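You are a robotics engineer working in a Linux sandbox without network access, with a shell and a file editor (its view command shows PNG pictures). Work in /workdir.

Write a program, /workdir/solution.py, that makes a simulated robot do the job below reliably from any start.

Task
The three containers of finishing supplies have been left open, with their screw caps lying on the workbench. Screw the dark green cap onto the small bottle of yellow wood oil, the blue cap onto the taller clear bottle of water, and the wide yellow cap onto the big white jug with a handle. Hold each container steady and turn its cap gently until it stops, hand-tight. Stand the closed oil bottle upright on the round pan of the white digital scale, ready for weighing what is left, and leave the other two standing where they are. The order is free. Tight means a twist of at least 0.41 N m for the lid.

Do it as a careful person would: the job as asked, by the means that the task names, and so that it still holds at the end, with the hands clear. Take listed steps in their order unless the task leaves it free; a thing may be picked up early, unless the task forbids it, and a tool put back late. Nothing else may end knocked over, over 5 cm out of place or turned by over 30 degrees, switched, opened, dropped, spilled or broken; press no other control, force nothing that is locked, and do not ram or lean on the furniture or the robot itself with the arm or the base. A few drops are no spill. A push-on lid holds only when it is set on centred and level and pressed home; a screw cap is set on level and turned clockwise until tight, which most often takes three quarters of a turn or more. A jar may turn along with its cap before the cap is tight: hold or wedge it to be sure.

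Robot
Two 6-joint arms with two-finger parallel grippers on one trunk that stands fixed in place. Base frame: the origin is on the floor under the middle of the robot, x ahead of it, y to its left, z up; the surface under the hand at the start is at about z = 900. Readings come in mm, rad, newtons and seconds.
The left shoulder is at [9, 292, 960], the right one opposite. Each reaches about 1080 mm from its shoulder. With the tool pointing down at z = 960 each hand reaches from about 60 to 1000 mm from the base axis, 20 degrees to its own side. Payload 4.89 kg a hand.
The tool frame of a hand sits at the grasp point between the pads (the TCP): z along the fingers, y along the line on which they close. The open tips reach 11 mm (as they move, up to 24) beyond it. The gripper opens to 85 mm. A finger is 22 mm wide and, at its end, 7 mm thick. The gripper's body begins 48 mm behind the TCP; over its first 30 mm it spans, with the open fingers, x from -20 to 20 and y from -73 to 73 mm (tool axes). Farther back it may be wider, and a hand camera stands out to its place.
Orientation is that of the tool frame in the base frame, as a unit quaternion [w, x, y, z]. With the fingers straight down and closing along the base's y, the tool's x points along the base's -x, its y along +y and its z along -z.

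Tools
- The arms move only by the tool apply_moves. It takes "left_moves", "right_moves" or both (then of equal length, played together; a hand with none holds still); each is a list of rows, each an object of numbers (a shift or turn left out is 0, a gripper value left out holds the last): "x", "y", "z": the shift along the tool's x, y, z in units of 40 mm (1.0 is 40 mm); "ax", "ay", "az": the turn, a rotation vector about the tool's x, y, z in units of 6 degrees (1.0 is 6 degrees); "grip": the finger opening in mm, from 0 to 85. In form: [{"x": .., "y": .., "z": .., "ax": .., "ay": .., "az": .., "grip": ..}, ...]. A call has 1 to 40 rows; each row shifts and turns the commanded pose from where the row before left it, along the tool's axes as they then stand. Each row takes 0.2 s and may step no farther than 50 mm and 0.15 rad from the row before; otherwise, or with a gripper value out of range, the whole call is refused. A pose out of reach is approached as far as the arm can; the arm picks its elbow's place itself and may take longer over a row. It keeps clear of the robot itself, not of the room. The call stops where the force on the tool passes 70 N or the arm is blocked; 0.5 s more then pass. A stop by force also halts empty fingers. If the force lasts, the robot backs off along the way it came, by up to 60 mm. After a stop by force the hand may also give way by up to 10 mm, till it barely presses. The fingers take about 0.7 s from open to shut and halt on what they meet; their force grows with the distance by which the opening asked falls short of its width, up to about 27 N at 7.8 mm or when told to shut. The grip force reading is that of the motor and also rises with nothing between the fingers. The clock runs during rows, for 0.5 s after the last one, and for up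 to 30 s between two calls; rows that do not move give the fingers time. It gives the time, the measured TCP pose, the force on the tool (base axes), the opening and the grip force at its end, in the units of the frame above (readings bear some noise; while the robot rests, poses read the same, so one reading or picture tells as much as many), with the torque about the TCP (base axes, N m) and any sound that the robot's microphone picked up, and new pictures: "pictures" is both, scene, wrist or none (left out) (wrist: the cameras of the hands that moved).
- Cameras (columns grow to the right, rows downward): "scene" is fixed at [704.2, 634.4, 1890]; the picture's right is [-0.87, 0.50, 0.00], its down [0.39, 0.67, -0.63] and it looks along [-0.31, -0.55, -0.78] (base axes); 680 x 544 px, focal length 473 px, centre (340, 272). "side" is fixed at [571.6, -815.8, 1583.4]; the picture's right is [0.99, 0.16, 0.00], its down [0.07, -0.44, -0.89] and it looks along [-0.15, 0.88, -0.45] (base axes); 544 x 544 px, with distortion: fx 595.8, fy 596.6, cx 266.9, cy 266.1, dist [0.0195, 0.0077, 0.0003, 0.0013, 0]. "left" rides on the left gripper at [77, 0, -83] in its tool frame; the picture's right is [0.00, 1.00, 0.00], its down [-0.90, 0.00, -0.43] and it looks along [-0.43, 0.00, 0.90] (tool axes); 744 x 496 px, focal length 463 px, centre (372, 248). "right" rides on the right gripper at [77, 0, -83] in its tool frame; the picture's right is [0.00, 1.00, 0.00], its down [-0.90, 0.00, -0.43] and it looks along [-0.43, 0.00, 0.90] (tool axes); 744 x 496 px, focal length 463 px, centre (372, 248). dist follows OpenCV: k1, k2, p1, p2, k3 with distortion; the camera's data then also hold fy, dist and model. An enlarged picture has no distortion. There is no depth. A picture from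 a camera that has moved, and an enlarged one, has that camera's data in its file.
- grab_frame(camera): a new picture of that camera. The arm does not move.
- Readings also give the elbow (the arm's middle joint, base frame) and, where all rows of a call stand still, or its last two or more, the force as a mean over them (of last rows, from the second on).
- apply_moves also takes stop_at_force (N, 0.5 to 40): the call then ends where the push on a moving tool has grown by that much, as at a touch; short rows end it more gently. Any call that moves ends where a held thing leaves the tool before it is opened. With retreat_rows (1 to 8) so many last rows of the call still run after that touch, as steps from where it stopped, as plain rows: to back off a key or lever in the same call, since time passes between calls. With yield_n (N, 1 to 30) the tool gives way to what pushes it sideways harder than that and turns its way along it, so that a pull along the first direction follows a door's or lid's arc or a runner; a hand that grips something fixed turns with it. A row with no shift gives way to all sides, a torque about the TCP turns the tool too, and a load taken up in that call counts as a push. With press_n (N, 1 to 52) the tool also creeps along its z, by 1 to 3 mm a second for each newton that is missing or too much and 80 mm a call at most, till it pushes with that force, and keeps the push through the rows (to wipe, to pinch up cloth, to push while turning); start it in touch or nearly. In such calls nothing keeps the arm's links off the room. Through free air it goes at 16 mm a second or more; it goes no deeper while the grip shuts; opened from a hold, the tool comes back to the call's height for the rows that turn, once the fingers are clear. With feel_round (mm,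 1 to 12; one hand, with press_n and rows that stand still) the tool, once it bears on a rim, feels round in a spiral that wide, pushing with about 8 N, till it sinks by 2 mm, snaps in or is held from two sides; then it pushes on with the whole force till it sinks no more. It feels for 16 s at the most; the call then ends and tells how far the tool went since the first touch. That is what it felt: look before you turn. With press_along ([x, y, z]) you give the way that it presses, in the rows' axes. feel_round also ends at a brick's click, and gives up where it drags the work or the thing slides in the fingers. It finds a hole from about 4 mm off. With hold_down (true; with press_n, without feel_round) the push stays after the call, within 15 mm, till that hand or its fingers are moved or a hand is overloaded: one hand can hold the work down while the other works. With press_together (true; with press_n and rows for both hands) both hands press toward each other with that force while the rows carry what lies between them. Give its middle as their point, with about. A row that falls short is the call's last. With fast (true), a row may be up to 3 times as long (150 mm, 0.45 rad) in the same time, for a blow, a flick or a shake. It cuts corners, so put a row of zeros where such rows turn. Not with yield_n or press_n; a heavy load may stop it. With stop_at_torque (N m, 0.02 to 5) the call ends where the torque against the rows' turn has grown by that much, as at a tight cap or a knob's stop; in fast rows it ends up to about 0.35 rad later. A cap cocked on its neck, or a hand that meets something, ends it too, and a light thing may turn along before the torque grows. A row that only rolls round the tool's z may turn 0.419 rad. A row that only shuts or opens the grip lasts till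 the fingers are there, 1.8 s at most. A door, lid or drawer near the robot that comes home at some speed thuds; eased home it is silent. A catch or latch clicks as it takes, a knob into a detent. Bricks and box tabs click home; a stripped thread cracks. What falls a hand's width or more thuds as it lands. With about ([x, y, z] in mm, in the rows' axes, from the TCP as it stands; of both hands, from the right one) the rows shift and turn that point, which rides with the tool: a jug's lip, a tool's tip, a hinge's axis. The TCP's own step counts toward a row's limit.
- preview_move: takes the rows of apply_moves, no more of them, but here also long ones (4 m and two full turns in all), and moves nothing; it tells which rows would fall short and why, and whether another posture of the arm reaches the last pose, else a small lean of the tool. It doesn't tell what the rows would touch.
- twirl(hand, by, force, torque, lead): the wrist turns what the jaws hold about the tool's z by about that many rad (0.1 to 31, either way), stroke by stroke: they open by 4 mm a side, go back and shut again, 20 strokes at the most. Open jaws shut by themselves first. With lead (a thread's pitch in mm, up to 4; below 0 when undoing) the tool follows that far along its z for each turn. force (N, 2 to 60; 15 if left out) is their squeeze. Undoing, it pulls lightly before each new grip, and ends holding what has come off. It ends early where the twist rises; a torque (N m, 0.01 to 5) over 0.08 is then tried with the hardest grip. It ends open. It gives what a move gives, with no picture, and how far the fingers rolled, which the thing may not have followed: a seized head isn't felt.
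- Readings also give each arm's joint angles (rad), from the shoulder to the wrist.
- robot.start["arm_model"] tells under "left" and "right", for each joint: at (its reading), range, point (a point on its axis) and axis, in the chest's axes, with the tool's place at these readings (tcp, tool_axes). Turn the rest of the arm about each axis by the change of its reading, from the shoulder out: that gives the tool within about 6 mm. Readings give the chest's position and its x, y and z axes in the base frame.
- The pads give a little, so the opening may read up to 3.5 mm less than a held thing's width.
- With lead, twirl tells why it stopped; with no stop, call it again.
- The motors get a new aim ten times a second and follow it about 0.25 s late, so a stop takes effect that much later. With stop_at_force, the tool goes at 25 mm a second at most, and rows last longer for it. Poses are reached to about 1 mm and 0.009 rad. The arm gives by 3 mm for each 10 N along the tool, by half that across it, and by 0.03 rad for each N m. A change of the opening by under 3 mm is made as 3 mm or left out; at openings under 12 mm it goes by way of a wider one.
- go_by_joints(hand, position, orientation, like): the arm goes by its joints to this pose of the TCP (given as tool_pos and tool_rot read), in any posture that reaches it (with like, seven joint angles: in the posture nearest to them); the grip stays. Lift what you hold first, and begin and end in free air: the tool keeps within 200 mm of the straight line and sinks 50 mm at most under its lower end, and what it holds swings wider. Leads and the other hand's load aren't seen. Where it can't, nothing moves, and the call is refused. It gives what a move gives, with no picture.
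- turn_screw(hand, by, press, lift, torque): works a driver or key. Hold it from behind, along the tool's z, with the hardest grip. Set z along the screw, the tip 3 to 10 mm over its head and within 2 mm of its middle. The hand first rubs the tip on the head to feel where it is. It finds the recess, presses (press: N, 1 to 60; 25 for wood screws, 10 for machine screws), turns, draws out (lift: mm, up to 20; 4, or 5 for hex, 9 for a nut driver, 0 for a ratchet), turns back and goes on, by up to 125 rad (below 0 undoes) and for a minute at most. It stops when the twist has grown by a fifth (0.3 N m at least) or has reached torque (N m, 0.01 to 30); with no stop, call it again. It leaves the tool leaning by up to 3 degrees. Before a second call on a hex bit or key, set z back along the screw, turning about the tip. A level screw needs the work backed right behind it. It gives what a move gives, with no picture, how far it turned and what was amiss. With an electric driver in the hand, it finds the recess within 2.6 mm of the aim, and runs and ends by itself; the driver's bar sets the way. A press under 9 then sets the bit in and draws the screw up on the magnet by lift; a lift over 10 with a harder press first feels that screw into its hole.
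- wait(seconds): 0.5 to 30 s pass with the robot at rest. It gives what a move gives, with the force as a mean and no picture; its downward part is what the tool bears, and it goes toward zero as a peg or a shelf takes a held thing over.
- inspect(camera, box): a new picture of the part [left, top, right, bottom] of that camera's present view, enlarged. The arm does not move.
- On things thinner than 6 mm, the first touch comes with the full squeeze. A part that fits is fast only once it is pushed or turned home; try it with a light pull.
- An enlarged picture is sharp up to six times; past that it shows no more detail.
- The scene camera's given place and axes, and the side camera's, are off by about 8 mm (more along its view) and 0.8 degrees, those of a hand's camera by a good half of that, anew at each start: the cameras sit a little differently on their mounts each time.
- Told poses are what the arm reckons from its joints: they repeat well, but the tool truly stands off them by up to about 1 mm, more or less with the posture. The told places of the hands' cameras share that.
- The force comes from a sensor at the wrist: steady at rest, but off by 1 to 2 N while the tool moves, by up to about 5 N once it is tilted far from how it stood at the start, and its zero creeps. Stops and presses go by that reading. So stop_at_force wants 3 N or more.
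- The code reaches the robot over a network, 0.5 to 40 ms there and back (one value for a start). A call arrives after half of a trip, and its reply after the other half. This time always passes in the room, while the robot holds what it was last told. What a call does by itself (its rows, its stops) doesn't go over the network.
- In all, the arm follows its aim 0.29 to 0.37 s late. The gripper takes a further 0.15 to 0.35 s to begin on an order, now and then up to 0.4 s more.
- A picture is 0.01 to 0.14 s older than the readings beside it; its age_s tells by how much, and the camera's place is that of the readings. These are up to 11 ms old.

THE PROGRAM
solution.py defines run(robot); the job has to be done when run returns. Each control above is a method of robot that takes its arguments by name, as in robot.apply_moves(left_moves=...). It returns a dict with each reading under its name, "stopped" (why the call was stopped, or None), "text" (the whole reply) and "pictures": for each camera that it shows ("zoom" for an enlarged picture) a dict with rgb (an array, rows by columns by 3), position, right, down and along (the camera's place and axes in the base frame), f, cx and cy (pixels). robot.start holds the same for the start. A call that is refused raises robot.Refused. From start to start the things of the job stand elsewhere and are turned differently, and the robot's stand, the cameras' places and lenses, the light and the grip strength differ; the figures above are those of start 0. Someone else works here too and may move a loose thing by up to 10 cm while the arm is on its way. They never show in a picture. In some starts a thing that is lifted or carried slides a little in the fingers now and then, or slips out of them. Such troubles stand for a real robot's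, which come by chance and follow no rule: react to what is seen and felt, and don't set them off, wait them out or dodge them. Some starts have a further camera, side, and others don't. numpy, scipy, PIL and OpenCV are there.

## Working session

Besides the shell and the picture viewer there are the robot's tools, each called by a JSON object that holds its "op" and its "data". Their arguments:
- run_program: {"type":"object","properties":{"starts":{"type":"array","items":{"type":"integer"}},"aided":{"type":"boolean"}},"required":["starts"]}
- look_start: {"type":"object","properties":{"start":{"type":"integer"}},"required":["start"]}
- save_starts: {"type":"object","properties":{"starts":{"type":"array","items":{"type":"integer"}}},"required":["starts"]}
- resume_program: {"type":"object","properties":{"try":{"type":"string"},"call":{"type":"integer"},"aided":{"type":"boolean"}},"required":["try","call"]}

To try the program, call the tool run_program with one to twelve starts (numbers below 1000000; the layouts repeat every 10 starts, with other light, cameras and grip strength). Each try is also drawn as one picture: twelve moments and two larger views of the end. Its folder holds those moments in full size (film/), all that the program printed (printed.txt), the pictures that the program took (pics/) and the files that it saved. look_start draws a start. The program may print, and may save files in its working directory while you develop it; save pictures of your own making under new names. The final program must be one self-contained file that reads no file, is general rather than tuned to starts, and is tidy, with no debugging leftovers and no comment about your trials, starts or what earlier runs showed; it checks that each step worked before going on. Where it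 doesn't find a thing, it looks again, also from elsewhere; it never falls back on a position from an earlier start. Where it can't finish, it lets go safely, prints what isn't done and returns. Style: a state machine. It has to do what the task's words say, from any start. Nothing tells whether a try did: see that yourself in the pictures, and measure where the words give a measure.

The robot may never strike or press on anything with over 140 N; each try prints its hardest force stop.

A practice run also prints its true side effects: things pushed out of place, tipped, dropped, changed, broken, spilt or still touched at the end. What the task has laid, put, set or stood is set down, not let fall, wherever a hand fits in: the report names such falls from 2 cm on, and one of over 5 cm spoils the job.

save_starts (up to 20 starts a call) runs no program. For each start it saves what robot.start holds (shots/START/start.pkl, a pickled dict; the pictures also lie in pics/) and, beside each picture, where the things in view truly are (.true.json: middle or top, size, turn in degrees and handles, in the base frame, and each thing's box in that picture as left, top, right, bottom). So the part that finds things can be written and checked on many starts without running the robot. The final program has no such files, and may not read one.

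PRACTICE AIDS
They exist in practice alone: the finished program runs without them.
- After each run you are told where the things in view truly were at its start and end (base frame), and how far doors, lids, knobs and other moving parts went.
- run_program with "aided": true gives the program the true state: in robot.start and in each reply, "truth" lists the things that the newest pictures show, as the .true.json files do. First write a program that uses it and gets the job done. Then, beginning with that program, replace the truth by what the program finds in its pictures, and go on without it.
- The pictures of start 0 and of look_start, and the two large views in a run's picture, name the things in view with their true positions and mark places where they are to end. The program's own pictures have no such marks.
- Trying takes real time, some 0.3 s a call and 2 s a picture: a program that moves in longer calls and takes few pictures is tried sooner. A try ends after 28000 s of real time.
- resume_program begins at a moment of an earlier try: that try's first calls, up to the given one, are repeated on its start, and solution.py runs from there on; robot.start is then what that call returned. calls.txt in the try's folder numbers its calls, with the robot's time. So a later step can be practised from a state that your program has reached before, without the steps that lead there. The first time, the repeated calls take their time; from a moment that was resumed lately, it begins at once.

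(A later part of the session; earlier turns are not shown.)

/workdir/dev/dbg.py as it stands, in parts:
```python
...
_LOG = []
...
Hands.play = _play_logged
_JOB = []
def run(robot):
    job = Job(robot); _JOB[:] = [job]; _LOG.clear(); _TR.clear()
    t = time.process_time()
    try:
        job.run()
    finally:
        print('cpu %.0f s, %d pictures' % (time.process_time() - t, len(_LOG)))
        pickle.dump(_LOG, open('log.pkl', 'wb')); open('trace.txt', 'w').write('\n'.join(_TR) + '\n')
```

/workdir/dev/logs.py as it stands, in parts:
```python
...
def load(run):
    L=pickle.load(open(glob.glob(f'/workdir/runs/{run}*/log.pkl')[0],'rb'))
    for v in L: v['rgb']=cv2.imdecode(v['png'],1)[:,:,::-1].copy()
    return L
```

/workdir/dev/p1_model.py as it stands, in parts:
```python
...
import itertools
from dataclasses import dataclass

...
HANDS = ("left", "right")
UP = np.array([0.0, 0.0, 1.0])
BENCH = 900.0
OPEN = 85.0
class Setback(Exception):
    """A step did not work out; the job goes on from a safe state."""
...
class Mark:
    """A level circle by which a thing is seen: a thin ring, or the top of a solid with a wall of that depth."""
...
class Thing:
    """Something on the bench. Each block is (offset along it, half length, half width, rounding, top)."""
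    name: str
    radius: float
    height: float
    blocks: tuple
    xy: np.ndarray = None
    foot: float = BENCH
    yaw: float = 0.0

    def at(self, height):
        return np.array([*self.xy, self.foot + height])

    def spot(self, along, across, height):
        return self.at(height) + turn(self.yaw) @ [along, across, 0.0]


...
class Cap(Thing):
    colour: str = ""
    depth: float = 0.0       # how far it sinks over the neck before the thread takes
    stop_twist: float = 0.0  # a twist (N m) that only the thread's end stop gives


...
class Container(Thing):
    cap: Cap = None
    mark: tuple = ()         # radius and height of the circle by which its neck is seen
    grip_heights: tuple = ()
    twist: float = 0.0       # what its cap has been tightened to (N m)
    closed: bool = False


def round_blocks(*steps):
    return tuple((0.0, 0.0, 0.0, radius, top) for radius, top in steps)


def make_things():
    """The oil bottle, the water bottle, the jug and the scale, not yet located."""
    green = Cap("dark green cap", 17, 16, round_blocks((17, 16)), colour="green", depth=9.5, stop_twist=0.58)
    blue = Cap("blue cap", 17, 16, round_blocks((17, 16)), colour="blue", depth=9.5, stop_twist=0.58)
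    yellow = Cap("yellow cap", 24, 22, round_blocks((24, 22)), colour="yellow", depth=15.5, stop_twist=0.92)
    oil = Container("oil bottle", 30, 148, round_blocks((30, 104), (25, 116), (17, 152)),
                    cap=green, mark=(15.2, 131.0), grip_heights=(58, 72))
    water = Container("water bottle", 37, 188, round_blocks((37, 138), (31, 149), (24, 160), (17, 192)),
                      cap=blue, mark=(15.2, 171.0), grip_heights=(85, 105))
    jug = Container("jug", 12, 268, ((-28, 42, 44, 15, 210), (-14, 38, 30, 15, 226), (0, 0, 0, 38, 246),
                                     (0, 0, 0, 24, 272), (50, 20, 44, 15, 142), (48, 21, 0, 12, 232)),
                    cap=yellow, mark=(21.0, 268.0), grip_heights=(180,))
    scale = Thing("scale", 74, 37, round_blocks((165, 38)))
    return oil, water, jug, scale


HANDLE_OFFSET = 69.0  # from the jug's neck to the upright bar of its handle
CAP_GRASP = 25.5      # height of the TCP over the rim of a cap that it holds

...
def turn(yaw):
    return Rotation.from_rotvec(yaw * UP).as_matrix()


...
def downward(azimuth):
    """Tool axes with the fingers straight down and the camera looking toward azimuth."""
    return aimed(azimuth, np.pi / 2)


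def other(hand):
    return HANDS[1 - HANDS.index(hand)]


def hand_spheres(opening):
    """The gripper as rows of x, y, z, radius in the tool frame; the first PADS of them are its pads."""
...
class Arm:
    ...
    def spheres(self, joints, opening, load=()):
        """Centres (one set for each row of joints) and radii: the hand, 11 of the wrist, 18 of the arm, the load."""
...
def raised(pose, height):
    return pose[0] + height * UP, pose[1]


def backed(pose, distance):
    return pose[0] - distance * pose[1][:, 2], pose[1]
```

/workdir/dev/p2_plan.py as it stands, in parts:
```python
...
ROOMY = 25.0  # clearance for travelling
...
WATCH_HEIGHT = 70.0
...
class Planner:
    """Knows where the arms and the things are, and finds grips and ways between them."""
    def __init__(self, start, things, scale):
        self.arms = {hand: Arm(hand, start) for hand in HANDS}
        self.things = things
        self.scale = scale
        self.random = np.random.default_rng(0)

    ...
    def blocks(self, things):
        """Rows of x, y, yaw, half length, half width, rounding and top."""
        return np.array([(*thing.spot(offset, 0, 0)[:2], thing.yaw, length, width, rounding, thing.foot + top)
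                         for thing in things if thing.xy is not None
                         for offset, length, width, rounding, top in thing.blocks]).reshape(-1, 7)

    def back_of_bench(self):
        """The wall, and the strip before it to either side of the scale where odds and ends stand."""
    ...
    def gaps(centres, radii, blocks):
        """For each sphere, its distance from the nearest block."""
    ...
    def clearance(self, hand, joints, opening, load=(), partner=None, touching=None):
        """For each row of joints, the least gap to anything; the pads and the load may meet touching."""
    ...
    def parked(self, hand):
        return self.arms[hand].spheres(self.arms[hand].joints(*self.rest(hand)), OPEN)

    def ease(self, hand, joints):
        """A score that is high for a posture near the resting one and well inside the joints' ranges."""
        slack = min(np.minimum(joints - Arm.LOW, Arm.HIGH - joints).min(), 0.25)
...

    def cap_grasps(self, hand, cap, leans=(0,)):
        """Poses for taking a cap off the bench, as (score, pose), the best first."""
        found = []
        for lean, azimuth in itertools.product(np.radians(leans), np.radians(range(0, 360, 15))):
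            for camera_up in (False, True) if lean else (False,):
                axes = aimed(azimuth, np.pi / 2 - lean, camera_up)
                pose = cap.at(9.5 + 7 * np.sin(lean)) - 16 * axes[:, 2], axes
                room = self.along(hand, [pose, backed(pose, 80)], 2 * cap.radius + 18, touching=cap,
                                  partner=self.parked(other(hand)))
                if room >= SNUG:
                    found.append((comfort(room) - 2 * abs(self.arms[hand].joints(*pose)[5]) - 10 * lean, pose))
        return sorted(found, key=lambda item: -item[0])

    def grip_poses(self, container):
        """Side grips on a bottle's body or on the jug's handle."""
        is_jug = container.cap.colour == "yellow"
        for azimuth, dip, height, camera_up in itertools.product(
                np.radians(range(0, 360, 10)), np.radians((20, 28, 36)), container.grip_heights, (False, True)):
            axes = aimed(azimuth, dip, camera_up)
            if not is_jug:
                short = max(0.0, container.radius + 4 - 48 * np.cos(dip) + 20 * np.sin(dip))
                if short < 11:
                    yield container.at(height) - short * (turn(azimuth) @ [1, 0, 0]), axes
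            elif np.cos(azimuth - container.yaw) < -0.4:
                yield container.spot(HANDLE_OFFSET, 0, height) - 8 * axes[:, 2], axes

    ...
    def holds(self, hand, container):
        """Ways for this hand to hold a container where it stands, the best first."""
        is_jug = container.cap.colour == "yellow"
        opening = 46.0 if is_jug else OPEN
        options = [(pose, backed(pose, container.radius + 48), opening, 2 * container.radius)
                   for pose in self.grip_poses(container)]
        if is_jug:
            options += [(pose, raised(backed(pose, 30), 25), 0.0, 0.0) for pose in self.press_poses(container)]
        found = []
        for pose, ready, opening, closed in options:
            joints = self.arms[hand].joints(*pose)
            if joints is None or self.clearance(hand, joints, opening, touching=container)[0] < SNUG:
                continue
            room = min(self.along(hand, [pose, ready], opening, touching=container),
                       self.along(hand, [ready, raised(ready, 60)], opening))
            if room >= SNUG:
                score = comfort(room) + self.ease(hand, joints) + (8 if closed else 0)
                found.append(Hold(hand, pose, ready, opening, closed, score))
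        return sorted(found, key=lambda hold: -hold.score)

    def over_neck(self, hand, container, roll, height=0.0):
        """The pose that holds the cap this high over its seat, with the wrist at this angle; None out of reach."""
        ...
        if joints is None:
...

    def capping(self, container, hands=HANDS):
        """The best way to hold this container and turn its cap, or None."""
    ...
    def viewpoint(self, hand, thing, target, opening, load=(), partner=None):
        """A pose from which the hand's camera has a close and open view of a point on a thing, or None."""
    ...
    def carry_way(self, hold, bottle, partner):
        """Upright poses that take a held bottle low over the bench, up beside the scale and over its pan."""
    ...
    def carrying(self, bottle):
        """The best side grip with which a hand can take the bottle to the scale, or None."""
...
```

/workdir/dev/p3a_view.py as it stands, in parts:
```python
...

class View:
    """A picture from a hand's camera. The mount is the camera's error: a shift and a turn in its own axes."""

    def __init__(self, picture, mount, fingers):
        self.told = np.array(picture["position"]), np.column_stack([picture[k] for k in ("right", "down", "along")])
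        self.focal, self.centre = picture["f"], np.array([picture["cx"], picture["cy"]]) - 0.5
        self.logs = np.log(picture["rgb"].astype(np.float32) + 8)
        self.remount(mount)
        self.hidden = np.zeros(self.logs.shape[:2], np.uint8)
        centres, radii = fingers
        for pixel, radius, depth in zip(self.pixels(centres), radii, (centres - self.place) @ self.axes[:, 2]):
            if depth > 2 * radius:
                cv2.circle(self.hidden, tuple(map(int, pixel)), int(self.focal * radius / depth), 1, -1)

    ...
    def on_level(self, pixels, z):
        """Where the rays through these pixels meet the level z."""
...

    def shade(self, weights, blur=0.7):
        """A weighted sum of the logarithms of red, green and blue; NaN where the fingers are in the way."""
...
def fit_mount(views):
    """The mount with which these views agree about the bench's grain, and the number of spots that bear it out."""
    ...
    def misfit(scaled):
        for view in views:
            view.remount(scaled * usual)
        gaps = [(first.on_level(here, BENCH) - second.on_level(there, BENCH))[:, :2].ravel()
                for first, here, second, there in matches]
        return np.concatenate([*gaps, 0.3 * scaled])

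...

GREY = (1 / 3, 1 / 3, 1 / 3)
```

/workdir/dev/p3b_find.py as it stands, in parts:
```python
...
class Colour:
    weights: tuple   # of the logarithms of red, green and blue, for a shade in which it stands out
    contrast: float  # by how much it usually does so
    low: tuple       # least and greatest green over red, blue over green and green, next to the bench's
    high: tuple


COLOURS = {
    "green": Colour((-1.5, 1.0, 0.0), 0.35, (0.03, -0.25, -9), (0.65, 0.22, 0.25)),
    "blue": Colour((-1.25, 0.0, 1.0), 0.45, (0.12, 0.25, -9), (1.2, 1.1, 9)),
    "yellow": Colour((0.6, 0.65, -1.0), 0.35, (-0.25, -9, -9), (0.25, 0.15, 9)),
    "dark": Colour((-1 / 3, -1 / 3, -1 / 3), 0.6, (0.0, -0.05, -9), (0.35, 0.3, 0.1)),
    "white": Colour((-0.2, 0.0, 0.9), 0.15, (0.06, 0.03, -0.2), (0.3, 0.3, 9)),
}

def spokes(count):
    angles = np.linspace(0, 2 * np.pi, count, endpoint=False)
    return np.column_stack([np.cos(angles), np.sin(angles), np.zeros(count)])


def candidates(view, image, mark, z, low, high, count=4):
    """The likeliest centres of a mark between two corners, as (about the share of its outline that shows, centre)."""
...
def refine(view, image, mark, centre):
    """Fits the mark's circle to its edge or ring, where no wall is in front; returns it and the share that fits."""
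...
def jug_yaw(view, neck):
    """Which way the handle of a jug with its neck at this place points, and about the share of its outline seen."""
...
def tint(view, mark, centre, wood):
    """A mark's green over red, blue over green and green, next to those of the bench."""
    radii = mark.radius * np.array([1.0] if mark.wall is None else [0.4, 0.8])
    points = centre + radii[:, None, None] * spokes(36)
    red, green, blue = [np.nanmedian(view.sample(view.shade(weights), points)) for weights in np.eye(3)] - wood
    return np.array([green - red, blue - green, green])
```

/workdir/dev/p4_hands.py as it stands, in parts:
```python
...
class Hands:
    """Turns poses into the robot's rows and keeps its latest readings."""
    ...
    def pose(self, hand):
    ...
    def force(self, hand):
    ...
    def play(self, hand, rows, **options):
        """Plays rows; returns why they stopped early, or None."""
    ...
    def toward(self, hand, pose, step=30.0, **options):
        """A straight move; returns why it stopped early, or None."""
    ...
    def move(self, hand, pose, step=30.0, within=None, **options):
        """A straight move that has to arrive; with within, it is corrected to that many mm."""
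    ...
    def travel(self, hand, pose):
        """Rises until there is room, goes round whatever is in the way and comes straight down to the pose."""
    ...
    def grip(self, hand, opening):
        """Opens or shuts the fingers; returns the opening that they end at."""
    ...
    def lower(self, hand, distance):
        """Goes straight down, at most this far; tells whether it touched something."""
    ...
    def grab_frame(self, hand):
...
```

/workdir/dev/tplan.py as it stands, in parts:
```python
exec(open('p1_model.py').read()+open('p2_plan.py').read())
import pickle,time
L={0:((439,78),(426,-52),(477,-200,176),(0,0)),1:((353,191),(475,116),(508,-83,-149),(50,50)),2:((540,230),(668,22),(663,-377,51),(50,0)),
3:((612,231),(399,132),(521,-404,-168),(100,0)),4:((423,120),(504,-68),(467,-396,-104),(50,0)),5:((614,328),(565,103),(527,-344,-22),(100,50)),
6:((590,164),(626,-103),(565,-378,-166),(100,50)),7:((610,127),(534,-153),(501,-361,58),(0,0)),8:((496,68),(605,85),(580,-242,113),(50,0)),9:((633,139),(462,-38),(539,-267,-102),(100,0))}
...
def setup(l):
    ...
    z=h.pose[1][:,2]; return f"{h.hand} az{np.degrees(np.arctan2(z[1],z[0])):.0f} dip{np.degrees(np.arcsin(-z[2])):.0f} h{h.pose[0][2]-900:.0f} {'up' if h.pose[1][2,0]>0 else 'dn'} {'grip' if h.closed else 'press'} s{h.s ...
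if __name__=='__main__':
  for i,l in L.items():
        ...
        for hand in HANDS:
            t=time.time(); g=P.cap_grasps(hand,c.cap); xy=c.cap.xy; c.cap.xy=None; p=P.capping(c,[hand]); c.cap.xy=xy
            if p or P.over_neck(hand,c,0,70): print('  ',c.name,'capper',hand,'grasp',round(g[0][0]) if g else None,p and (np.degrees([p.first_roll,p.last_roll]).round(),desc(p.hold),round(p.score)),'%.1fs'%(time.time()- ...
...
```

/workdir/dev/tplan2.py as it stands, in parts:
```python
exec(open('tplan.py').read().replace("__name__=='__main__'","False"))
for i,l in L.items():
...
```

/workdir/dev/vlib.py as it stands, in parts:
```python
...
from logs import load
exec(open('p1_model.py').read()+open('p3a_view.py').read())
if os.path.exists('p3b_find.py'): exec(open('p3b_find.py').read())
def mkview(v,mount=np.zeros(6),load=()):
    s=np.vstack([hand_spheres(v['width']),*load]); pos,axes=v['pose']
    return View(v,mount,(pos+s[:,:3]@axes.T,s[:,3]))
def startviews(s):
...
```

```bash
cd /workdir/dev; cat > p3c_eyes.py <<'E'


class Eyes:
    """The two hand cameras."""

    def __init__(self, hands):
        self.hands = hands
        self.mounts = {hand: np.zeros(6) for hand in HANDS}
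        self.surveyed = {hand: [self.as_view(hand, hands.reading["pictures"][hand])] for hand in HANDS}
        self.wood = {hand: np.median(view.logs[view.hidden == 0], axis=0) for hand, (view,) in self.surveyed.items()}

    def as_view(self, hand, picture):
        (position, axes), spheres = self.hands.pose(hand), hand_spheres(self.hands.opening(hand))
        return View(hand, picture, self.mounts[hand], (position + spheres[:, :3] @ axes.T, spheres[:, 3]))

    def view(self, hand):
        return self.as_view(hand, self.hands.grab_frame(hand))

    def calibrate(self, hand, views):
        """Fits the camera's mount to these views and the earlier ones."""
        self.surveyed[hand] += views
        mount, support = fit_mount(self.surveyed[hand])
        if support < 60:
            raise Setback(f"the {hand} camera's pictures don't fit together")
        self.mounts[hand] = mount

    def locate(self, thing, view):
        """Where a thing stands and how it is turned, or None if the view doesn't show it clearly."""
        mark = thing.mark()
        colour = COLOURS[mark.colour]
        image, found = view.shade(colour.weights), []
        for share, centre in candidates(view, image, mark, thing.foot + mark.height, *WORKSPACE):
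            if share < 0.55:
                break
            centre, fit = refine(view, image, mark, centre)
            if fit < colour.fit:
                continue
            shown = tint(view, mark, centre, self.wood[view.hand])
            yaw, outline = jug_yaw(view, centre) if mark.colour == "dark" else (0.0, 1.0)
            if outline > 0.55 and np.all((shown > colour.low) & (shown < colour.high)):
                found.append((share * fit * outline, centre[:2], yaw))
        return max(found, key=lambda item: item[0])[1:] if found else None
E
python - <<'E'
s=open('p3a_view.py').read()
s=s.replace("def __init__(self, picture, mount, fingers):\n","def __init__(self, hand, picture, mount, fingers):\n        self.hand = hand\n")
s=s.replace("\n\nGREY = (1 / 3, 1 / 3, 1 / 3)\n","").replace("class View:","GREY = (1 / 3, 1 / 3, 1 / 3)\n\n\nclass View:")
s=s.replace('''        gaps = [(first.on_level(here, BENCH) - second.on_level(there, BENCH))[:, :2].ravel()
                for first, here, second, there in matches]
        return np.concatenate([*gaps, 0.3 * scaled])''','''        gaps = [(first.on_level(here, BENCH) - second.on_level(there, BENCH))[:, :2].ravel()
                * 500 / (max(first.told[0][2], second.told[0][2]) - BENCH) for first, here, second, there in matches]
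        return np.concatenate([*gaps, 0.3 * scaled])''')
open('p3a_view.py','w').write(s.rstrip('\n')+'\n')
s=open('p3b_find.py').read()
s=s.replace('''    low: tuple ''','''    fit: float       # the share of a circle that has to fit
    low: tuple ''')
s=s.replace("0.35, (0.03, -0.25, -9), (0.65, 0.22, 0.25))","0.35, 0.7, (0.05, -0.25, -9), (0.7, 0.17, 0.25))").replace("0.45, (0.12","0.45, 0.7, (0.12").replace("0.35, (-0.25","0.35, 0.7, (-0.25").replace("0.6, (0.0,","0.6, 0.7, (0.0,").replace("0.15, (0.06","0.15, 0.5, (0.06")
s=s.replace("\n\n\ndef spokes","\nWORKSPACE = (120, -850), (1100, 850)\n\n\ndef spokes")
open('p3b_find.py','w').write(s)
s=open('p1_model.py').read()
s=s.replace('''    blocks: tuple
    xy''','''    blocks: tuple
    top: Mark
    xy''').replace('''    def at(self, height):''','''    def mark(self):
        return self.top

    def at(self, height):''').replace('''    colour: str = ""
''','').replace('''    mark: tuple = ()         # radius and height of the circle by which its neck is seen
''','''    handle: float = 0.0      # from the neck to the upright bar of a handle
''').replace('''    closed: bool = False
''','''    closed: bool = False

    def mark(self):
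        return replace(self.cap.top, height=self.height + 3.5) if self.closed else self.top
''').replace("import dataclass","import dataclass, replace")
a=s.index('    green = Cap('); b=s.index('    return oil, water')
s=s[:a]+'''    green = Cap("dark green cap", 17, 16, round_blocks((17, 16)), Mark("green", 17, 16, 16), depth=9.5, stop_twist=0.58)
    blue = Cap("blue cap", 17, 16, round_blocks((17, 16)), Mark("blue", 17, 16, 16), depth=9.5, stop_twist=0.58)
    yellow = Cap("yellow cap", 24, 22, round_blocks((24, 22)), Mark("yellow", 24, 22, 22), depth=15.5, stop_twist=0.92)
    oil = Container("oil bottle", 30, 148, round_blocks((30, 104), (25, 116), (17, 152)),
                    Mark("green", 15.2, 131), cap=green, grip_heights=(58, 72))
    water = Container("water bottle", 37, 188, round_blocks((37, 138), (31, 149), (24, 160), (17, 192)),
                      Mark("blue", 15.2, 171), cap=blue, grip_heights=(85, 105))
    jug = Container("jug", 12, 268, ((-28, 42, 44, 15, 210), (-14, 38, 30, 15, 226), (0, 0, 0, 38, 246),
                                     (0, 0, 0, 24, 272), (50, 20, 44, 15, 142), (48, 21, 0, 12, 232)),
                    Mark("dark", 21, 255, 12), cap=yellow, handle=69, grip_heights=(180,))
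    scale = Thing("scale", 73, 37, round_blocks((165, 38)), Mark("white", 73, 37, 0))
'''+s[b:]
s=s.replace('''HANDLE_OFFSET = 69.0  # from the jug's neck to the upright bar of its handle
CAP_GRASP = 25.5      #''','CAP_GRASP = 25.5  #')
open('p1_model.py','w').write(s)
s=open('p2_plan.py').read()
s=s.replace('''        is_jug = container.cap.colour == "yellow"
        for azimuth''','        for azimuth').replace("if not is_jug:","if not container.handle:").replace("HANDLE_OFFSET","container.handle")
s=s.replace('''        is_jug = container.cap.colour == "yellow"
        opening = 46.0 if is_jug else OPEN''','''        opening = 46.0 if container.handle else OPEN''').replace("        if is_jug:","        if container.handle:")
s=s.replace('''    def cap_grasps(''','''    def free_spot(self, hand, height, azimuths):
        """Downward poses, one for each azimuth, at the roomiest place among the things; None without room."""
        places = np.array([thing.xy for thing in self.things if thing.xy is not None])
        best = (-np.inf, None)
        for x, y in itertools.product(*(np.arange(low, high + 40, 40) for low, high in zip(places.min(0), places.max(0)))):
            poses = [(np.array([x, y, BENCH + height]), downward(azimuth)) for azimuth in azimuths]
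            joints = [self.arms[hand].joints(*pose) for pose in poses]
            if all(q is not None for q in joints):
                room = self.clearance(hand, np.array(joints), OPEN, partner=self.parked(other(hand))).min()
                score = min(room, 50) + self.ease(hand, np.mean(joints, axis=0)) - 0.03 * x
                if room >= ROOMY and score > best[0]:
                    best = (score, poses)
        return best[1]

    def cap_grasps(''')
open('p2_plan.py','w').write(s)
s=open('vlib.py').read().replace("return View(v,mount","return View(v['hand'],v,mount"); open('vlib.py','w').write(s)
E
cat > t7.py <<'E'
exec(open('tplan.py').read().replace("__name__=='__main__'","False"))
for i,l in L.items():
    P,oil,water,jug,scale=setup(l); t=time.time()
    print(i,[(lambda p:p and p[0][0].tolist())(P.free_spot(h,100,np.radians([-50,0,50]))) for h in HANDS],'%.1f'%(time.time()-t))
E
python t7.py
```

```text
0 [[300.0, 200.0, 1000.0], [300.0, 80.0, 1000.0]] 0.7
1 [[390.0, 330.0, 1000.0], [390.0, 330.0, 1000.0]] 0.7
2 [[350.0, 303.0, 1000.0], [350.0, -297.0, 1000.0]] 0.9
3 [[399.0, 316.0, 1000.0], [399.0, -244.0, 1000.0]] 0.9
4 [[350.0, 284.0, 1000.0], [350.0, -196.0, 1000.0]] 0.9
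5 [[400.0, 296.0, 1000.0], [400.0, -144.0, 1000.0]] 0.8
6 [[400.0, 302.0, 1000.0], [400.0, -218.0, 1000.0]] 0.8
7 [[300.0, 199.0, 1000.0], [300.0, -201.0, 1000.0]] 1.0
8 [[350.0, 318.0, 1000.0], [350.0, -242.0, 1000.0]] 0.8
9 [[400.0, 293.0, 1000.0], [400.0, 133.0, 1000.0]] 0.7
```

```bash
cd /workdir/dev; python - <<'E'
s=open('p3b_find.py').read()
a=s.index('    low: tuple '); b=s.index('WORKSPACE')
s=s[:a]+'''    low: tuple       # its least and greatest tint
    high: tuple


COLOURS = {
    "green": Colour((-1.5, 1.0, 0.0), 0.35, 0.7, (0.11, -0.15, -9), (0.9, 0.65, 0.3)),
    "blue": Colour((-1.25, 0.0, 1.0), 0.45, 0.7, (-0.4, 0.48, -9), (0.4, 9, 9)),
    "yellow": Colour((0.6, 0.65, -1.0), 0.35, 0.7, (-0.15, -9, -9), (9, 0.25, 9)),
    "dark": Colour((-1 / 3, -1 / 3, -1 / 3), 0.6, 0.7, (-0.15, 0.0, -9), (0.2, 0.6, 0.1)),
    "white": Colour((-0.2, 0.0, 0.9), 0.15, 0.5, (-0.15, 0.15, -0.2), (0.2, 0.6, 9)),
}
'''+s[b:]
s=s.replace('''"""A mark's green over red, blue over green and green, next to those of the bench."""''','''"""How much greener, how much bluer and how much brighter than the bench a mark is."""''').replace("[green - red, blue - green, green]","[2 * green - red - blue, blue - red, green]")
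open('p3b_find.py','w').write(s)

s=open('p2_plan.py').read()
a=s.index('    def free_spot('); b=s.index('    def cap_grasps(')
s=s[:a]+'''    def places(self, step):
        """Points of the bench between the things."""
        known = np.array([thing.xy for thing in self.things if thing.xy is not None] + self.used)
        return np.array(list(itertools.product(*(np.arange(low, high + step, step)
                                                 for low, high in zip(known.min(axis=0), known.max(axis=0))))))

    def free_spot(self, hand, height, azimuths):
        """Downward poses, one for each azimuth, at a roomy place; None if there is none."""
        best = (-np.inf, None)
        for x, y in self.places(40):
            poses = [(np.array([x, y, BENCH + height]), downward(azimuth)) for azimuth in azimuths]
            joints = [self.arms[hand].joints(*pose) for pose in poses]
            if all(q is not None for q in joints):
                room = self.clearance(hand, np.array(joints), OPEN, partner=self.parked(other(hand))).min()
                score = min(room, 50) + self.ease(hand, np.mean(joints, axis=0)) - 0.03 * x
                if room >= ROOMY and score > best[0]:
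                    best = (score, poses)
        return best[1]

    def cap_place(self, hand, grasp, near, **context):
        """The pose that puts a held cap down in the open, within both hands' reach if possible.

        The grasp is the hand's pose from the middle of the cap's rim."""
        places = self.places(30)
        room = self.gaps(np.insert(places, 2, BENCH + 10, axis=1), 0, np.vstack([self.blocks(self.things), self.back_of_bench()]))
        shared = [all(arm.joints(np.array([*xy, BENCH + CAP_GRASP]), downward(0)) is not None for arm in self.arms.values())
                  for xy in places]
        scores = np.minimum(room, 110) + 60 * np.array(shared) - 0.1 * np.linalg.norm(places - near, axis=1)
        for index, swing in itertools.product(np.argsort(-scores)[:40], np.radians((0, 45, -45, 90, -90, 135, -135, 180))):
            pose = np.array([*places[index], BENCH]) + turn(swing) @ grasp[0], turn(swing) @ grasp[1]
            if self.along(hand, [raised(pose, 14), backed(pose, 80)], **context) >= 8:
                return pose
        return None

'''+s[b:]
s=s.replace("        self.random =","        self.used = []  # places where things have stood\n        self.random =")
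s=s.replace('''    def cap_grasps(self, hand, cap, leans=(0,)):
        """Poses for taking a cap off the bench, as (score, pose), the best first."""''','''    def cap_grasps(self, hand, cap, leans):
        """Poses for taking a cap off the bench, as (score, pose), the best first."""''')
open('p2_plan.py','w').write(s)
E
sed -i 's/P.cap_grasps(hand,c.cap)/P.cap_grasps(hand,c.cap,(0,))/' tplan.py
cat > p5_job.py <<'E'


# ---------------------------------------------------------------- the job

TIGHT = 0.41  # N m
FIRM = 0.18   # from this twist on, the cap is in the last part of its thread
MAX_SETBACKS = 14
UPRIGHT, LEANING = (0,), (0, 15, 30, 45)
# Places of the TCP high over the bench, and azimuths, for the left hand; mirrored for the right.
LOOKOUTS = ((330, 330, 0), (520, 330, 0), (420, 130, 0), (620, 130, -15), (680, 330, 10), (300, 200, -70), (450, 480, 30))


def wrapped(angle):
    return (angle + np.pi) % (2 * np.pi) - np.pi


def lookout(hand, x, y, azimuth):
    side = 1 if hand == "left" else -1
    return np.array([x, side * y, 1350.0]), downward(side * np.radians(azimuth))


class Job:
    """The state machine: each state is a method that returns the next one."""

    def __init__(self, robot):
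        self.robot = robot
        self.oil, self.water, self.jug, self.scale = make_things()
        self.containers = (self.oil, self.water, self.jug)
        self.things = [self.scale, *self.containers, *(container.cap for container in self.containers)]
        self.planner = Planner(robot.start, self.things, self.scale)
        self.hands = Hands(robot, self.planner)
        self.eyes = Eyes(self.hands)
        self.resume = self.survey  # the state from which the job goes on after a setback
        self.container = None      # the one being worked on
        self.capping = None        # the plan for it
        self.fetcher = None        # the hand that fetches its cap, and the leans that it may use
        self.carried = None        # while the cap is held: the hand, and its pose from the cap's rim
        self.hold = None           # the hold on the container, from the moment that the hand closes in
        self.setbacks = 0

    def run(self):
        state = self.survey
        while state is not None:
            try:
                state = state()
            except (Setback, self.robot.Refused) as trouble:
                print(f"Setback in {state.__name__}: {trouble}")
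                self.setbacks += 1
                state = self.recover if self.setbacks <= MAX_SETBACKS else self.give_up if state != self.give_up else None
        for line in self.not_done() or ["Done: all three caps are tight and the oil bottle stands on the scale."]:
            print(line)

    def not_done(self):
        lines = [f"Not done: the {c.cap.name} is not tight on the {c.name}." for c in self.containers if c.twist < TIGHT]
        return lines + ([] if self.oil.foot > BENCH else ["Not done: the oil bottle is not on the scale."])

    # ---- looking

    def update(self, thing, view):
        """Finds a thing in a view; returns how far it is from where it was thought to be, or None."""
        found = self.eyes.locate(thing, view)
        if found is None:
            return None
        shift = np.inf if thing.xy is None else np.linalg.norm(found[0] - thing.xy) + 60 * abs(wrapped(found[1] - thing.yaw))
        thing.xy, thing.yaw = found
        return shift

    def look_at(self, hand, thing):
        """A fresh look at a thing that should be in view; returns how far it has moved."""
        shift = self.update(thing, self.eyes.view(hand))
        if shift is None:
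            raise Setback(f"the {thing.name} is not to be seen")
        return shift

    def view_from(self, hand, pose):
        self.hands.travel(hand, pose)
        return self.eyes.view(hand)

    def watch(self, hand, thing, coming=None):
        """Brings a hand's camera to where it sees a thing well, clear of a hold that the other hand is about to take."""
        context = self.hands.context(hand)
        if coming is not None:
            arm = self.planner.arms[coming.hand]
            centres, radii = arm.spheres([arm.joints(*coming.pose), arm.joints(*coming.ready)], coming.opening)
            context["partner"] = np.vstack([context["partner"][0][0], *centres]), np.hstack([context["partner"][1], radii, radii])
        pose = self.planner.viewpoint(hand, thing, thing.at(thing.mark().height), **context)
        if pose is None:
            raise Setback(f"the {hand} hand can't get a view of the {thing.name}")
        self.hands.travel(hand, pose)

    def rest(self):
        for hand in sorted(HANDS, key=lambda hand: -self.hands.pose(hand)[0][2]):
            self.hands.travel(hand, self.planner.rest(hand))
            if self.hands.opening(hand) < OPEN - 3:
                self.hands.grip(hand, OPEN)

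    def look_over(self):
        """Finds everything anew, from as many places as it takes; returns what it did not find."""
        wanted = [t for t in self.things if not any(t is c.cap and c.closed for c in self.containers)]
        if self.oil.foot > BENCH:
            wanted.remove(self.scale)
        stations = [(hand, lookout(hand, *place)) for place in LOOKOUTS for hand in HANDS]
        for count in range(len(stations)):
            known = [thing.xy for thing in wanted if thing.xy is not None]
            if count >= 2 and known:
                stations.sort(key=lambda station: cdist([station[1][0][:2]], known).min())
            hand, pose = stations.pop(0)
            if abs(pose[0][1]) < 250 or abs(self.hands.pose(other(hand))[0][1]) < 250:
                self.hands.travel(other(hand), self.planner.rest(other(hand)))
            view = self.view_from(hand, pose)
            wanted = [thing for thing in wanted if self.update(thing, view) is None]
            if not wanted:
                break
        self.rest()
        return wanted

    # ---- holding a container

    def ready_hold(self, hold, replan):
        """Brings a hand to the container's side while the other watches it, anew if it is moved meanwhile."""
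        container = self.container
        for _ in range(4):
            if hold is None:
                raise Setback(f"no way to hold the {container.name}")
            watcher, along = other(hold.hand), container.handle if hold.closed else -container.handle
            planned_at = container.spot(along, 0, 0)
            self.watch(watcher, container, hold)
            if self.look_at(watcher, container) < 10:
                if abs(self.hands.opening(hold.hand) - hold.opening) > 3:
                    self.hands.grip(hold.hand, hold.opening)
                self.hands.travel(hold.hand, hold.ready)
                if self.look_at(watcher, container) < 6:
                    shift = container.spot(along, 0, 0) - planned_at
                    hold.pose, hold.ready = ((pose[0] + shift, pose[1]) for pose in (hold.pose, hold.ready))
                    return hold
                self.hands.travel(hold.hand, self.planner.rest(hold.hand))
            hold = replan()
        raise Setback(f"the {container.name} does not stay in place")

    def take_hold(self, hold):
        hands, hand = self.hands, hold.hand
        hands.move(hand, hold.ready, within=1.0)
        self.hold = hold
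        hands.move(hand, hold.pose, step=5, stop_at_force=6, within=1.2)
        if hold.closed:
            if abs(hands.grip(hand, 0) - hold.closed) > 6:
                raise Setback(f"the fingers missed the {self.container.name}")
            return
        before = hands.force(hand)[2]
        if not hands.lower(hand, 25):
            raise Setback(f"the hand did not meet the {self.container.name}")
        down = [float(part) for part in hands.pose(hand)[1].T @ -UP]
        hands.play(hand, [{}] * 8, press_n=22, press_along=down, hold_down=True)
        if hands.force(hand)[2] - before < 12:
            raise Setback(f"the hand does not bear on the {self.container.name}")

    def let_go_of_container(self):
        hands, hold = self.hands, self.hold
        if hold.closed:
            hands.grip(hold.hand, hold.opening)
        else:
            hands.toward(hold.hand, raised(hands.pose(hold.hand), 15), step=4)
        self.hold = None
        position, axes = hands.pose(hold.hand)
        way_back = axes @ hold.pose[1].T @ (hold.ready[0] - hold.pose[0])
        hands.move(hold.hand, (position + way_back, axes), step=10)

    # ---- states

    def survey(self):
        """Learns how each hand's camera sits on its mount, from high over the bench and from close by."""
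        self.rest()
        for hand in HANDS:
            self.eyes.calibrate(hand, [self.view_from(hand, lookout(hand, 330, 330, azimuth)) for azimuth in (50, -60, 0)])
        if self.look_over():
            raise Setback("not everything is in sight")
        self.planner.used = [thing.xy for thing in self.things]
        for hand in HANDS:
            poses = self.planner.free_spot(hand, 100, np.radians((-50, 0, 50))) or []
            self.eyes.calibrate(hand, [self.view_from(hand, pose) for pose in poses])
            self.rest()
        self.resume = self.choose
        return self.choose

    def choose(self):
        """Picks the next thing that can be done as things now stand."""
        missing = self.look_over()
        for container in self.containers:
            self.container = container
            if container in missing or container.cap in missing:
                continue
            if container.twist < TIGHT:
                state = self.plan_capping()
                if state is not None:
                    return state
            elif container is self.oil and container.foot == BENCH and self.scale not in missing:
                return self.take_bottle
        if self.not_done():
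            raise Setback("not found: " + ", ".join(t.name for t in missing) if missing else "no way to go on")
        return None

    def plan_capping(self):
        """Plans the hold and the turning, and returns the state to begin with, or None if there is no way."""
        container, cap = self.container, self.container.cap
        place, cap.xy = cap.xy, None
        plans = [plan for plan in (self.planner.capping(container, [hand]) for hand in HANDS) if plan]
        if not plans:
            return None
        if container.closed:
            self.capping = max(plans, key=lambda plan: plan.score)
            return self.steady_container
        cap.xy = place
        direct = [(plan.score + score, plan) for plan in plans
                  for score, _ in self.planner.cap_grasps(plan.hand, cap, UPRIGHT)[:1]]
        if direct:
            self.capping = max(direct, key=lambda option: option[0])[1]
            self.fetcher = self.capping.hand, UPRIGHT
            return self.fetch_cap
        indirect = [(score, hand) for hand in HANDS for score, _ in self.planner.cap_grasps(hand, cap, LEANING)[:1]]
        if indirect:
            self.fetcher = max(indirect)[1], LEANING
            return self.fetch_cap
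        return None

    def fetch_cap(self):
        """Takes the cap off the bench: upright to set it on, or as it can be had to move it into the open."""
        hands, (hand, leans), cap = self.hands, self.fetcher, self.container.cap
        hands.grip(hand, 2 * cap.radius + 18)
        for _ in range(4):
            grasps = self.planner.cap_grasps(hand, cap, leans)
            if not grasps:
                raise Setback(f"no room to take the {cap.name}")
            offset, axes = grasps[0][1][0] - cap.at(0), grasps[0][1][1]
            hands.travel(hand, backed(grasps[0][1], 75))
            if self.look_at(hand, cap) < 6:
                break
        hands.move(hand, backed((cap.at(0) + offset, axes), cap.height + 8), step=15, stop_at_force=6, within=0.8)
        if self.look_at(hand, cap) > 4:
            raise Setback(f"the {cap.name} has moved")
        hands.move(hand, (cap.at(0) + offset, axes), step=5, stop_at_force=6, within=0.5)
        if abs(hands.grip(hand, 0) - 2 * cap.radius) > 4:
            raise Setback(f"the fingers missed the {cap.name}")
        self.eyes.view(hand)
        self.carried, cap.xy = (hand, (offset, axes)), None
        hands.load[hand] = [(*axes.T @ (cap.height / 2 * UP - offset), cap.radius + 2)]
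        hands.move(hand, backed(hands.pose(hand), 75), step=15)
        return self.steady_container if leans == UPRIGHT else self.put_cap_down

    def put_cap_down(self):
        hands, (hand, grasp), cap = self.hands, self.carried, self.container.cap
        context = dict(hands.context(hand), opening=2 * cap.radius + 18, load=())
        pose = self.planner.cap_place(hand, grasp, hands.pose(hand)[0][:2], **context)
        if pose is None:
            raise Setback(f"no place to put the {cap.name} down")
        hands.travel(hand, raised(pose, 30))
        hands.move(hand, raised(pose, 8), step=8, stop_at_force=6)
        hands.lower(hand, 9)
        hands.grip(hand, 2 * cap.radius + 18)
        self.carried, hands.load[hand], cap.xy = None, [], pose[0][:2]
        hands.move(hand, backed(pose, 80), step=15)
        self.rest()
        return self.choose

    def steady_container(self):
        def replan():
            self.capping = self.planner.capping(self.container, [hand])
            return self.capping and self.capping.hold

        hand = self.capping.hand
        self.take_hold(self.ready_hold(self.capping.hold, replan))
        return self.set_cap if self.carried else self.tighten

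    def set_cap(self):
        """Lowers the cap over the neck, feeling for it where the cap meets the rim."""
        hands, hand, container = self.hands, self.capping.hand, self.container
        cap = container.cap
        hands.travel(hand, self.planner.over_neck(hand, container, self.capping.first_roll, WATCH_HEIGHT))
        if self.look_at(hand, container) > 8:
            raise Setback(f"the {container.name} was pushed aside")
        if abs(hands.opening(hand) - 2 * cap.radius) > 4:
            raise Setback(f"the {cap.name} has slipped out")
        seat = self.planner.over_neck(hand, container, self.capping.first_roll)
        hands.move(hand, raised(seat, cap.depth + 9), step=10, stop_at_force=6, within=0.5)
        if not hands.lower(hand, cap.depth + 14):
            raise Setback(f"the {cap.name} did not meet the neck")
        for reach in (5, 8, None):
            if hands.pose(hand)[0][2] < seat[0][2] + 0.4 * cap.depth:
                break
            if reach is None:
                raise Setback(f"the {cap.name} does not go over the neck")
            hands.play(hand, [{}] * 5, press_n=8, feel_round=reach)
        container.xy = hands.pose(hand)[0][:2]
        container.closed = True
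        self.carried, hands.load[hand] = None, []
        return self.tighten

    def tighten(self):
        """Turns the cap stroke by stroke, the last part in small steps, up to its stop and never back."""
        hands, hand, container, plan = self.hands, self.capping.hand, self.container, self.capping
        cap = container.cap
        zero, firm_turn, peak = hands.twist(hand), 0.0, 0.0
        for _ in range(20):
            while True:
                before = hands.joints(hand)[5]
                left = np.degrees((plan.last_roll - before) * np.sign(plan.last_roll - plan.first_roll))
                if left < 2:
                    break
                if peak < FIRM:
                    count = 1 + int(left / 7)
                    stopped = hands.play(hand, [{"az": float(left / count / 6)}] * count, press_n=6, stop_at_torque=FIRM)
                    peak = FIRM if stopped else hands.twist(hand) - zero
                    continue
                hands.play(hand, [{"az": 0.4}], press_n=3)
                twist = hands.twist(hand) - zero
                peak = max(peak, twist)
                firm_turn += 2.4 if twist > FIRM else 0.0
                if twist > cap.stop_twist or firm_turn > 45:
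                    container.twist = peak
                    return self.let_go
            position = hands.pose(hand)[0]
            hands.grip(hand, 2 * cap.radius + 12)
            start = position, self.planner.over_neck(hand, container, plan.first_roll)[1]
            hands.toward(hand, raised((position, hands.pose(hand)[1]), 2))
            hands.move(hand, start, within=0.7)
            zero = hands.twist(hand)
            if abs(hands.grip(hand, 0) - 2 * cap.radius) > 4:
                raise Setback(f"the fingers lost the {cap.name}")
        raise Setback(f"the {cap.name} does not get tight")

    def let_go(self):
        hands, hand = self.hands, self.capping.hand
        hands.grip(hand, 2 * self.container.cap.radius + 14)
        hands.move(hand, raised(hands.pose(hand), WATCH_HEIGHT), step=15)
        self.let_go_of_container()
        self.look_at(hand, self.container)
        print(f"The {self.container.cap.name} is on the {self.container.name}, at {self.container.twist:.2f} N m.")
        self.rest()
        return self.choose

    def take_bottle(self):
        self.take_hold(self.ready_hold(self.planner.carrying(self.oil), lambda: self.planner.carrying(self.oil)))
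        return self.carry_bottle

    def carry_bottle(self):
        hands, hold, bottle = self.hands, self.hold, self.oil
        hand, watcher = hold.hand, other(hold.hand)
        hands.travel(watcher, self.planner.rest(watcher))
        way = self.planner.carry_way(hold, bottle, hands.context(hand)["partner"])
        if way is None:
            raise Setback("no free way to the scale")
        self.eyes.view(hand)
        for pose in way[1]:
            hands.move(hand, pose, step=15)
            self.eyes.view(hand)
            if abs(hands.opening(hand) - hold.closed) > 6:
                raise Setback("the oil bottle has slipped out")
        return self.set_down

    def set_down(self):
        hands, hand = self.hands, self.hold.hand
        if not hands.lower(hand, 20):
            raise Setback("the oil bottle did not meet the pan")
        self.oil.xy, self.oil.foot = self.scale.xy.copy(), BENCH + self.scale.height
        self.let_go_of_container()
        self.rest()
        return self.choose

    def recover(self):
        """Puts down and lets go of whatever is held, and brings the hands clear."""
        if self.hold:
            self.let_go_of_container()
        if self.carried:
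            hand = self.carried[0]
            if self.hands.opening(hand) > 10:
                self.hands.travel(other(hand), self.planner.rest(other(hand)))
                return self.put_cap_down
            self.carried, self.hands.load[hand] = None, []
        self.rest()
        return self.resume

    def give_up(self):
        return None


def run(robot):
    Job(robot).run()
E
python - <<'E'
s=open('dbg.py').read()
s=s.replace("_JOB = []\n",'''_JOB = []
_locate = Eyes.locate
def _locate_logged(self, thing, view):
    r = _locate(self, thing, view)
    if _LOG:
        _LOG[-1].setdefault('found', {})[thing.name] = r
        _LOG[-1].setdefault('marks', {})[thing.name] = (tuple(vars(thing.mark()).values()), thing.foot)
        _LOG[-1]['mount'] = self.mounts[view.hand].copy(); _LOG[-1]['wood'] = self.wood[view.hand].copy()
    return r
Eyes.locate = _locate_logged
MAX_SETBACKS = 3
''').replace("    t = time.process_time()\n","    t = time.process_time(); t0 = time.time(); _START = robot.start\n").replace("print('cpu %.0f s, %d pictures' % (time.process_time() - t, len(_LOG)))","print('cpu %.0f s, real %.0f s, %d pictures, %d moves, clock %.0f' % (time.process_time() - t, time.time() - t0, len(_LOG), len(_TR), job.hands.reading['clock']))")
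open('dbg.py','w').write(s)
E
cat > build.sh <<'E'
#!/bin/sh
cd /workdir/dev; cat p1_model.py p2_plan.py p3a_view.py p3b_find.py p3c_eyes.py p4_hands.py p5_job.py "$@" > ../solution.py; python -m py_compile ../solution.py && wc -l ../solution.py
E
chmod +x build.sh; ./build.sh dbg.py
```

```text
1368 ../solution.py
```

{"op": "run_program", "data": {"starts": [0,3,5], "aided": true}}

```text
start 0: the program ran to its end; ended at 318 s after 248 calls; force stops 0; side effects: none; picture: runs/012_start0/film.png
truly, at the start (base frame, mm): bottle of wood oil middle [439.0, 78.0, 974.0], turned 128.0 degrees; bottle of clean water middle [426.0, -52.0, 994.0], turned -126.0 degrees; deionised water jug middle [477.0, -200.0, 1034.0], turned 176.0 degrees; scale pan top [781.0, 292.0, 937.0], turned -90.0 degrees; lid middle [300.0, -200.0, 911.0], turned -90.0 degrees; lid middle [330.0, 270.0, 908.0], turned -90.0 degrees; lid middle [300.0, 50.0, 908.0], turned -90.0 degrees
truly, at the end (base frame, mm): bottle of wood oil middle [781.0, 289.0, 1012.0], turned -2.0 degrees; bottle of clean water middle [426.0, -52.0, 994.0], turned -126.0 degrees; deionised water jug middle [477.0, -200.0, 1034.0], turned 176.0 degrees; scale pan top [781.0, 292.0, 937.0], turned -90.0 degrees
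truly, parts that move: blue scale tare button slides from 0 (shut) to 2 (open) mm: -0 at the start, -0 to -0 on the way, -0 at the end; pink scale power button slides from 0 (shut) to 2 (open) mm: -0 at the start, -0 to -0 on the way, -0 at the end
The dark green cap is on the oil bottle, at 0.58 N m.
Setback in choose: the left hand has no room where it has to go
Setback in choose: the left hand has no room where it has to go
Setback in choose: the left hand has no room where it has to go
Setback in choose: the left hand has no room where it has to go
Not done: the blue cap is not tight on the water bottle.
Not done: the yellow cap is not tight on the jug.
cpu 16 s, real 336 s, 52 pictures, 196 moves, clock 318

start 3: the program ran to its end; ended at 198 s after 153 calls; force stops 0; side effects: none; picture: runs/012_start3/film.png
truly, at the start (base frame, mm): bottle of wood oil middle [612.0, 231.0, 974.0], turned 119.0 degrees; bottle of clean water middle [399.0, 132.0, 994.0], turned -70.0 degrees; deionised water jug middle [521.0, -404.0, 1034.0], turned -168.0 degrees; scale pan top [881.0, 292.0, 937.0], turned -90.0 degrees; lid middle [400.0, -200.0, 911.0], turned -90.0 degrees; lid middle [430.0, 270.0, 908.0], turned -90.0 degrees; lid middle [400.0, 50.0, 908.0], turned -90.0 degrees
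truly, at the end (base frame, mm): bottle of wood oil middle [611.0, 233.0, 974.0], turned 116.0 degrees; bottle of clean water middle [399.0, 132.0, 994.0], turned -70.0 degrees; deionised water jug middle [521.0, -404.0, 1034.0], turned -168.0 degrees; scale pan top [881.0, 292.0, 937.0], turned -90.0 degrees; lid middle [611.0, 233.0, 1043.0], turned -9.0 degrees
truly, parts that move: blue scale tare button slides from 0 (shut) to 2 (open) mm: -0 at the start, -0 to -0 on the way, -0 at the end; pink scale power button slides from 0 (shut) to 2 (open) mm: -0 at the start, -0 to -0 on the way, -0 at the end
Setback in choose: the left hand has no room where it has to go
Setback in choose: the left hand has no room where it has to go
Setback in choose: the left hand has no room where it has to go
The dark green cap is on the oil bottle, at 0.72 N m.
Setback in choose: the left hand has no room where it has to go
Not done: the blue cap is not tight on the water bottle.
Not done: the yellow cap is not tight on the jug.
Not done: the oil bottle is not on the scale.
cpu 9 s, real 223 s, 31 pictures, 122 moves, clock 198

start 5: the program ran to its end; ended at 169 s after 139 calls; force stops 0; side effects: none; picture: runs/012_start5/film.png
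truly, at the start (base frame, mm): bottle of wood oil middle [614.0, 328.0, 974.0], turned -3.0 degrees; bottle of clean water middle [565.0, 103.0, 994.0], turned 38.0 degrees; deionised water jug middle [527.0, -344.0, 1034.0], turned -22.0 degrees; scale pan top [882.0, 341.0, 937.0], turned -90.0 degrees; lid middle [400.0, -150.0, 911.0], turned -90.0 degrees; lid middle [400.0, 100.0, 908.0], turned -90.0 degrees; lid middle [430.0, 320.0, 908.0], turned -90.0 degrees
truly, at the end (base frame, mm): bottle of wood oil middle [614.0, 328.0, 974.0], turned -3.0 degrees; bottle of clean water middle [565.0, 103.0, 994.0], turned 38.0 degrees; deionised water jug middle [527.0, -344.0, 1034.0], turned -22.0 degrees; scale pan top [882.0, 341.0, 937.0], turned -90.0 degrees
truly, parts that move: blue scale tare button slides from 0 (shut) to 2 (open) mm: -0 at the start, -0 to -0 on the way, -0 at the end; pink scale power button slides from 0 (shut) to 2 (open) mm: -0 at the start, -0 to -0 on the way, -0 at the end
Setback in steady_container: no free way for the right arm
Setback in choose: the right hand has no room where it has to go
Setback in choose: the right hand has no room where it has to go
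Setback in choose: the left hand has no room where it has to go
Not done: the dark green cap is not tight on the oil bottle.
Not done: the blue cap is not tight on the water bottle.
Not done: the yellow cap is not tight on the jug.
Not done: the oil bottle is not on the scale.
cpu 10 s, real 156 s, 34 pictures, 105 moves, clock 169
```

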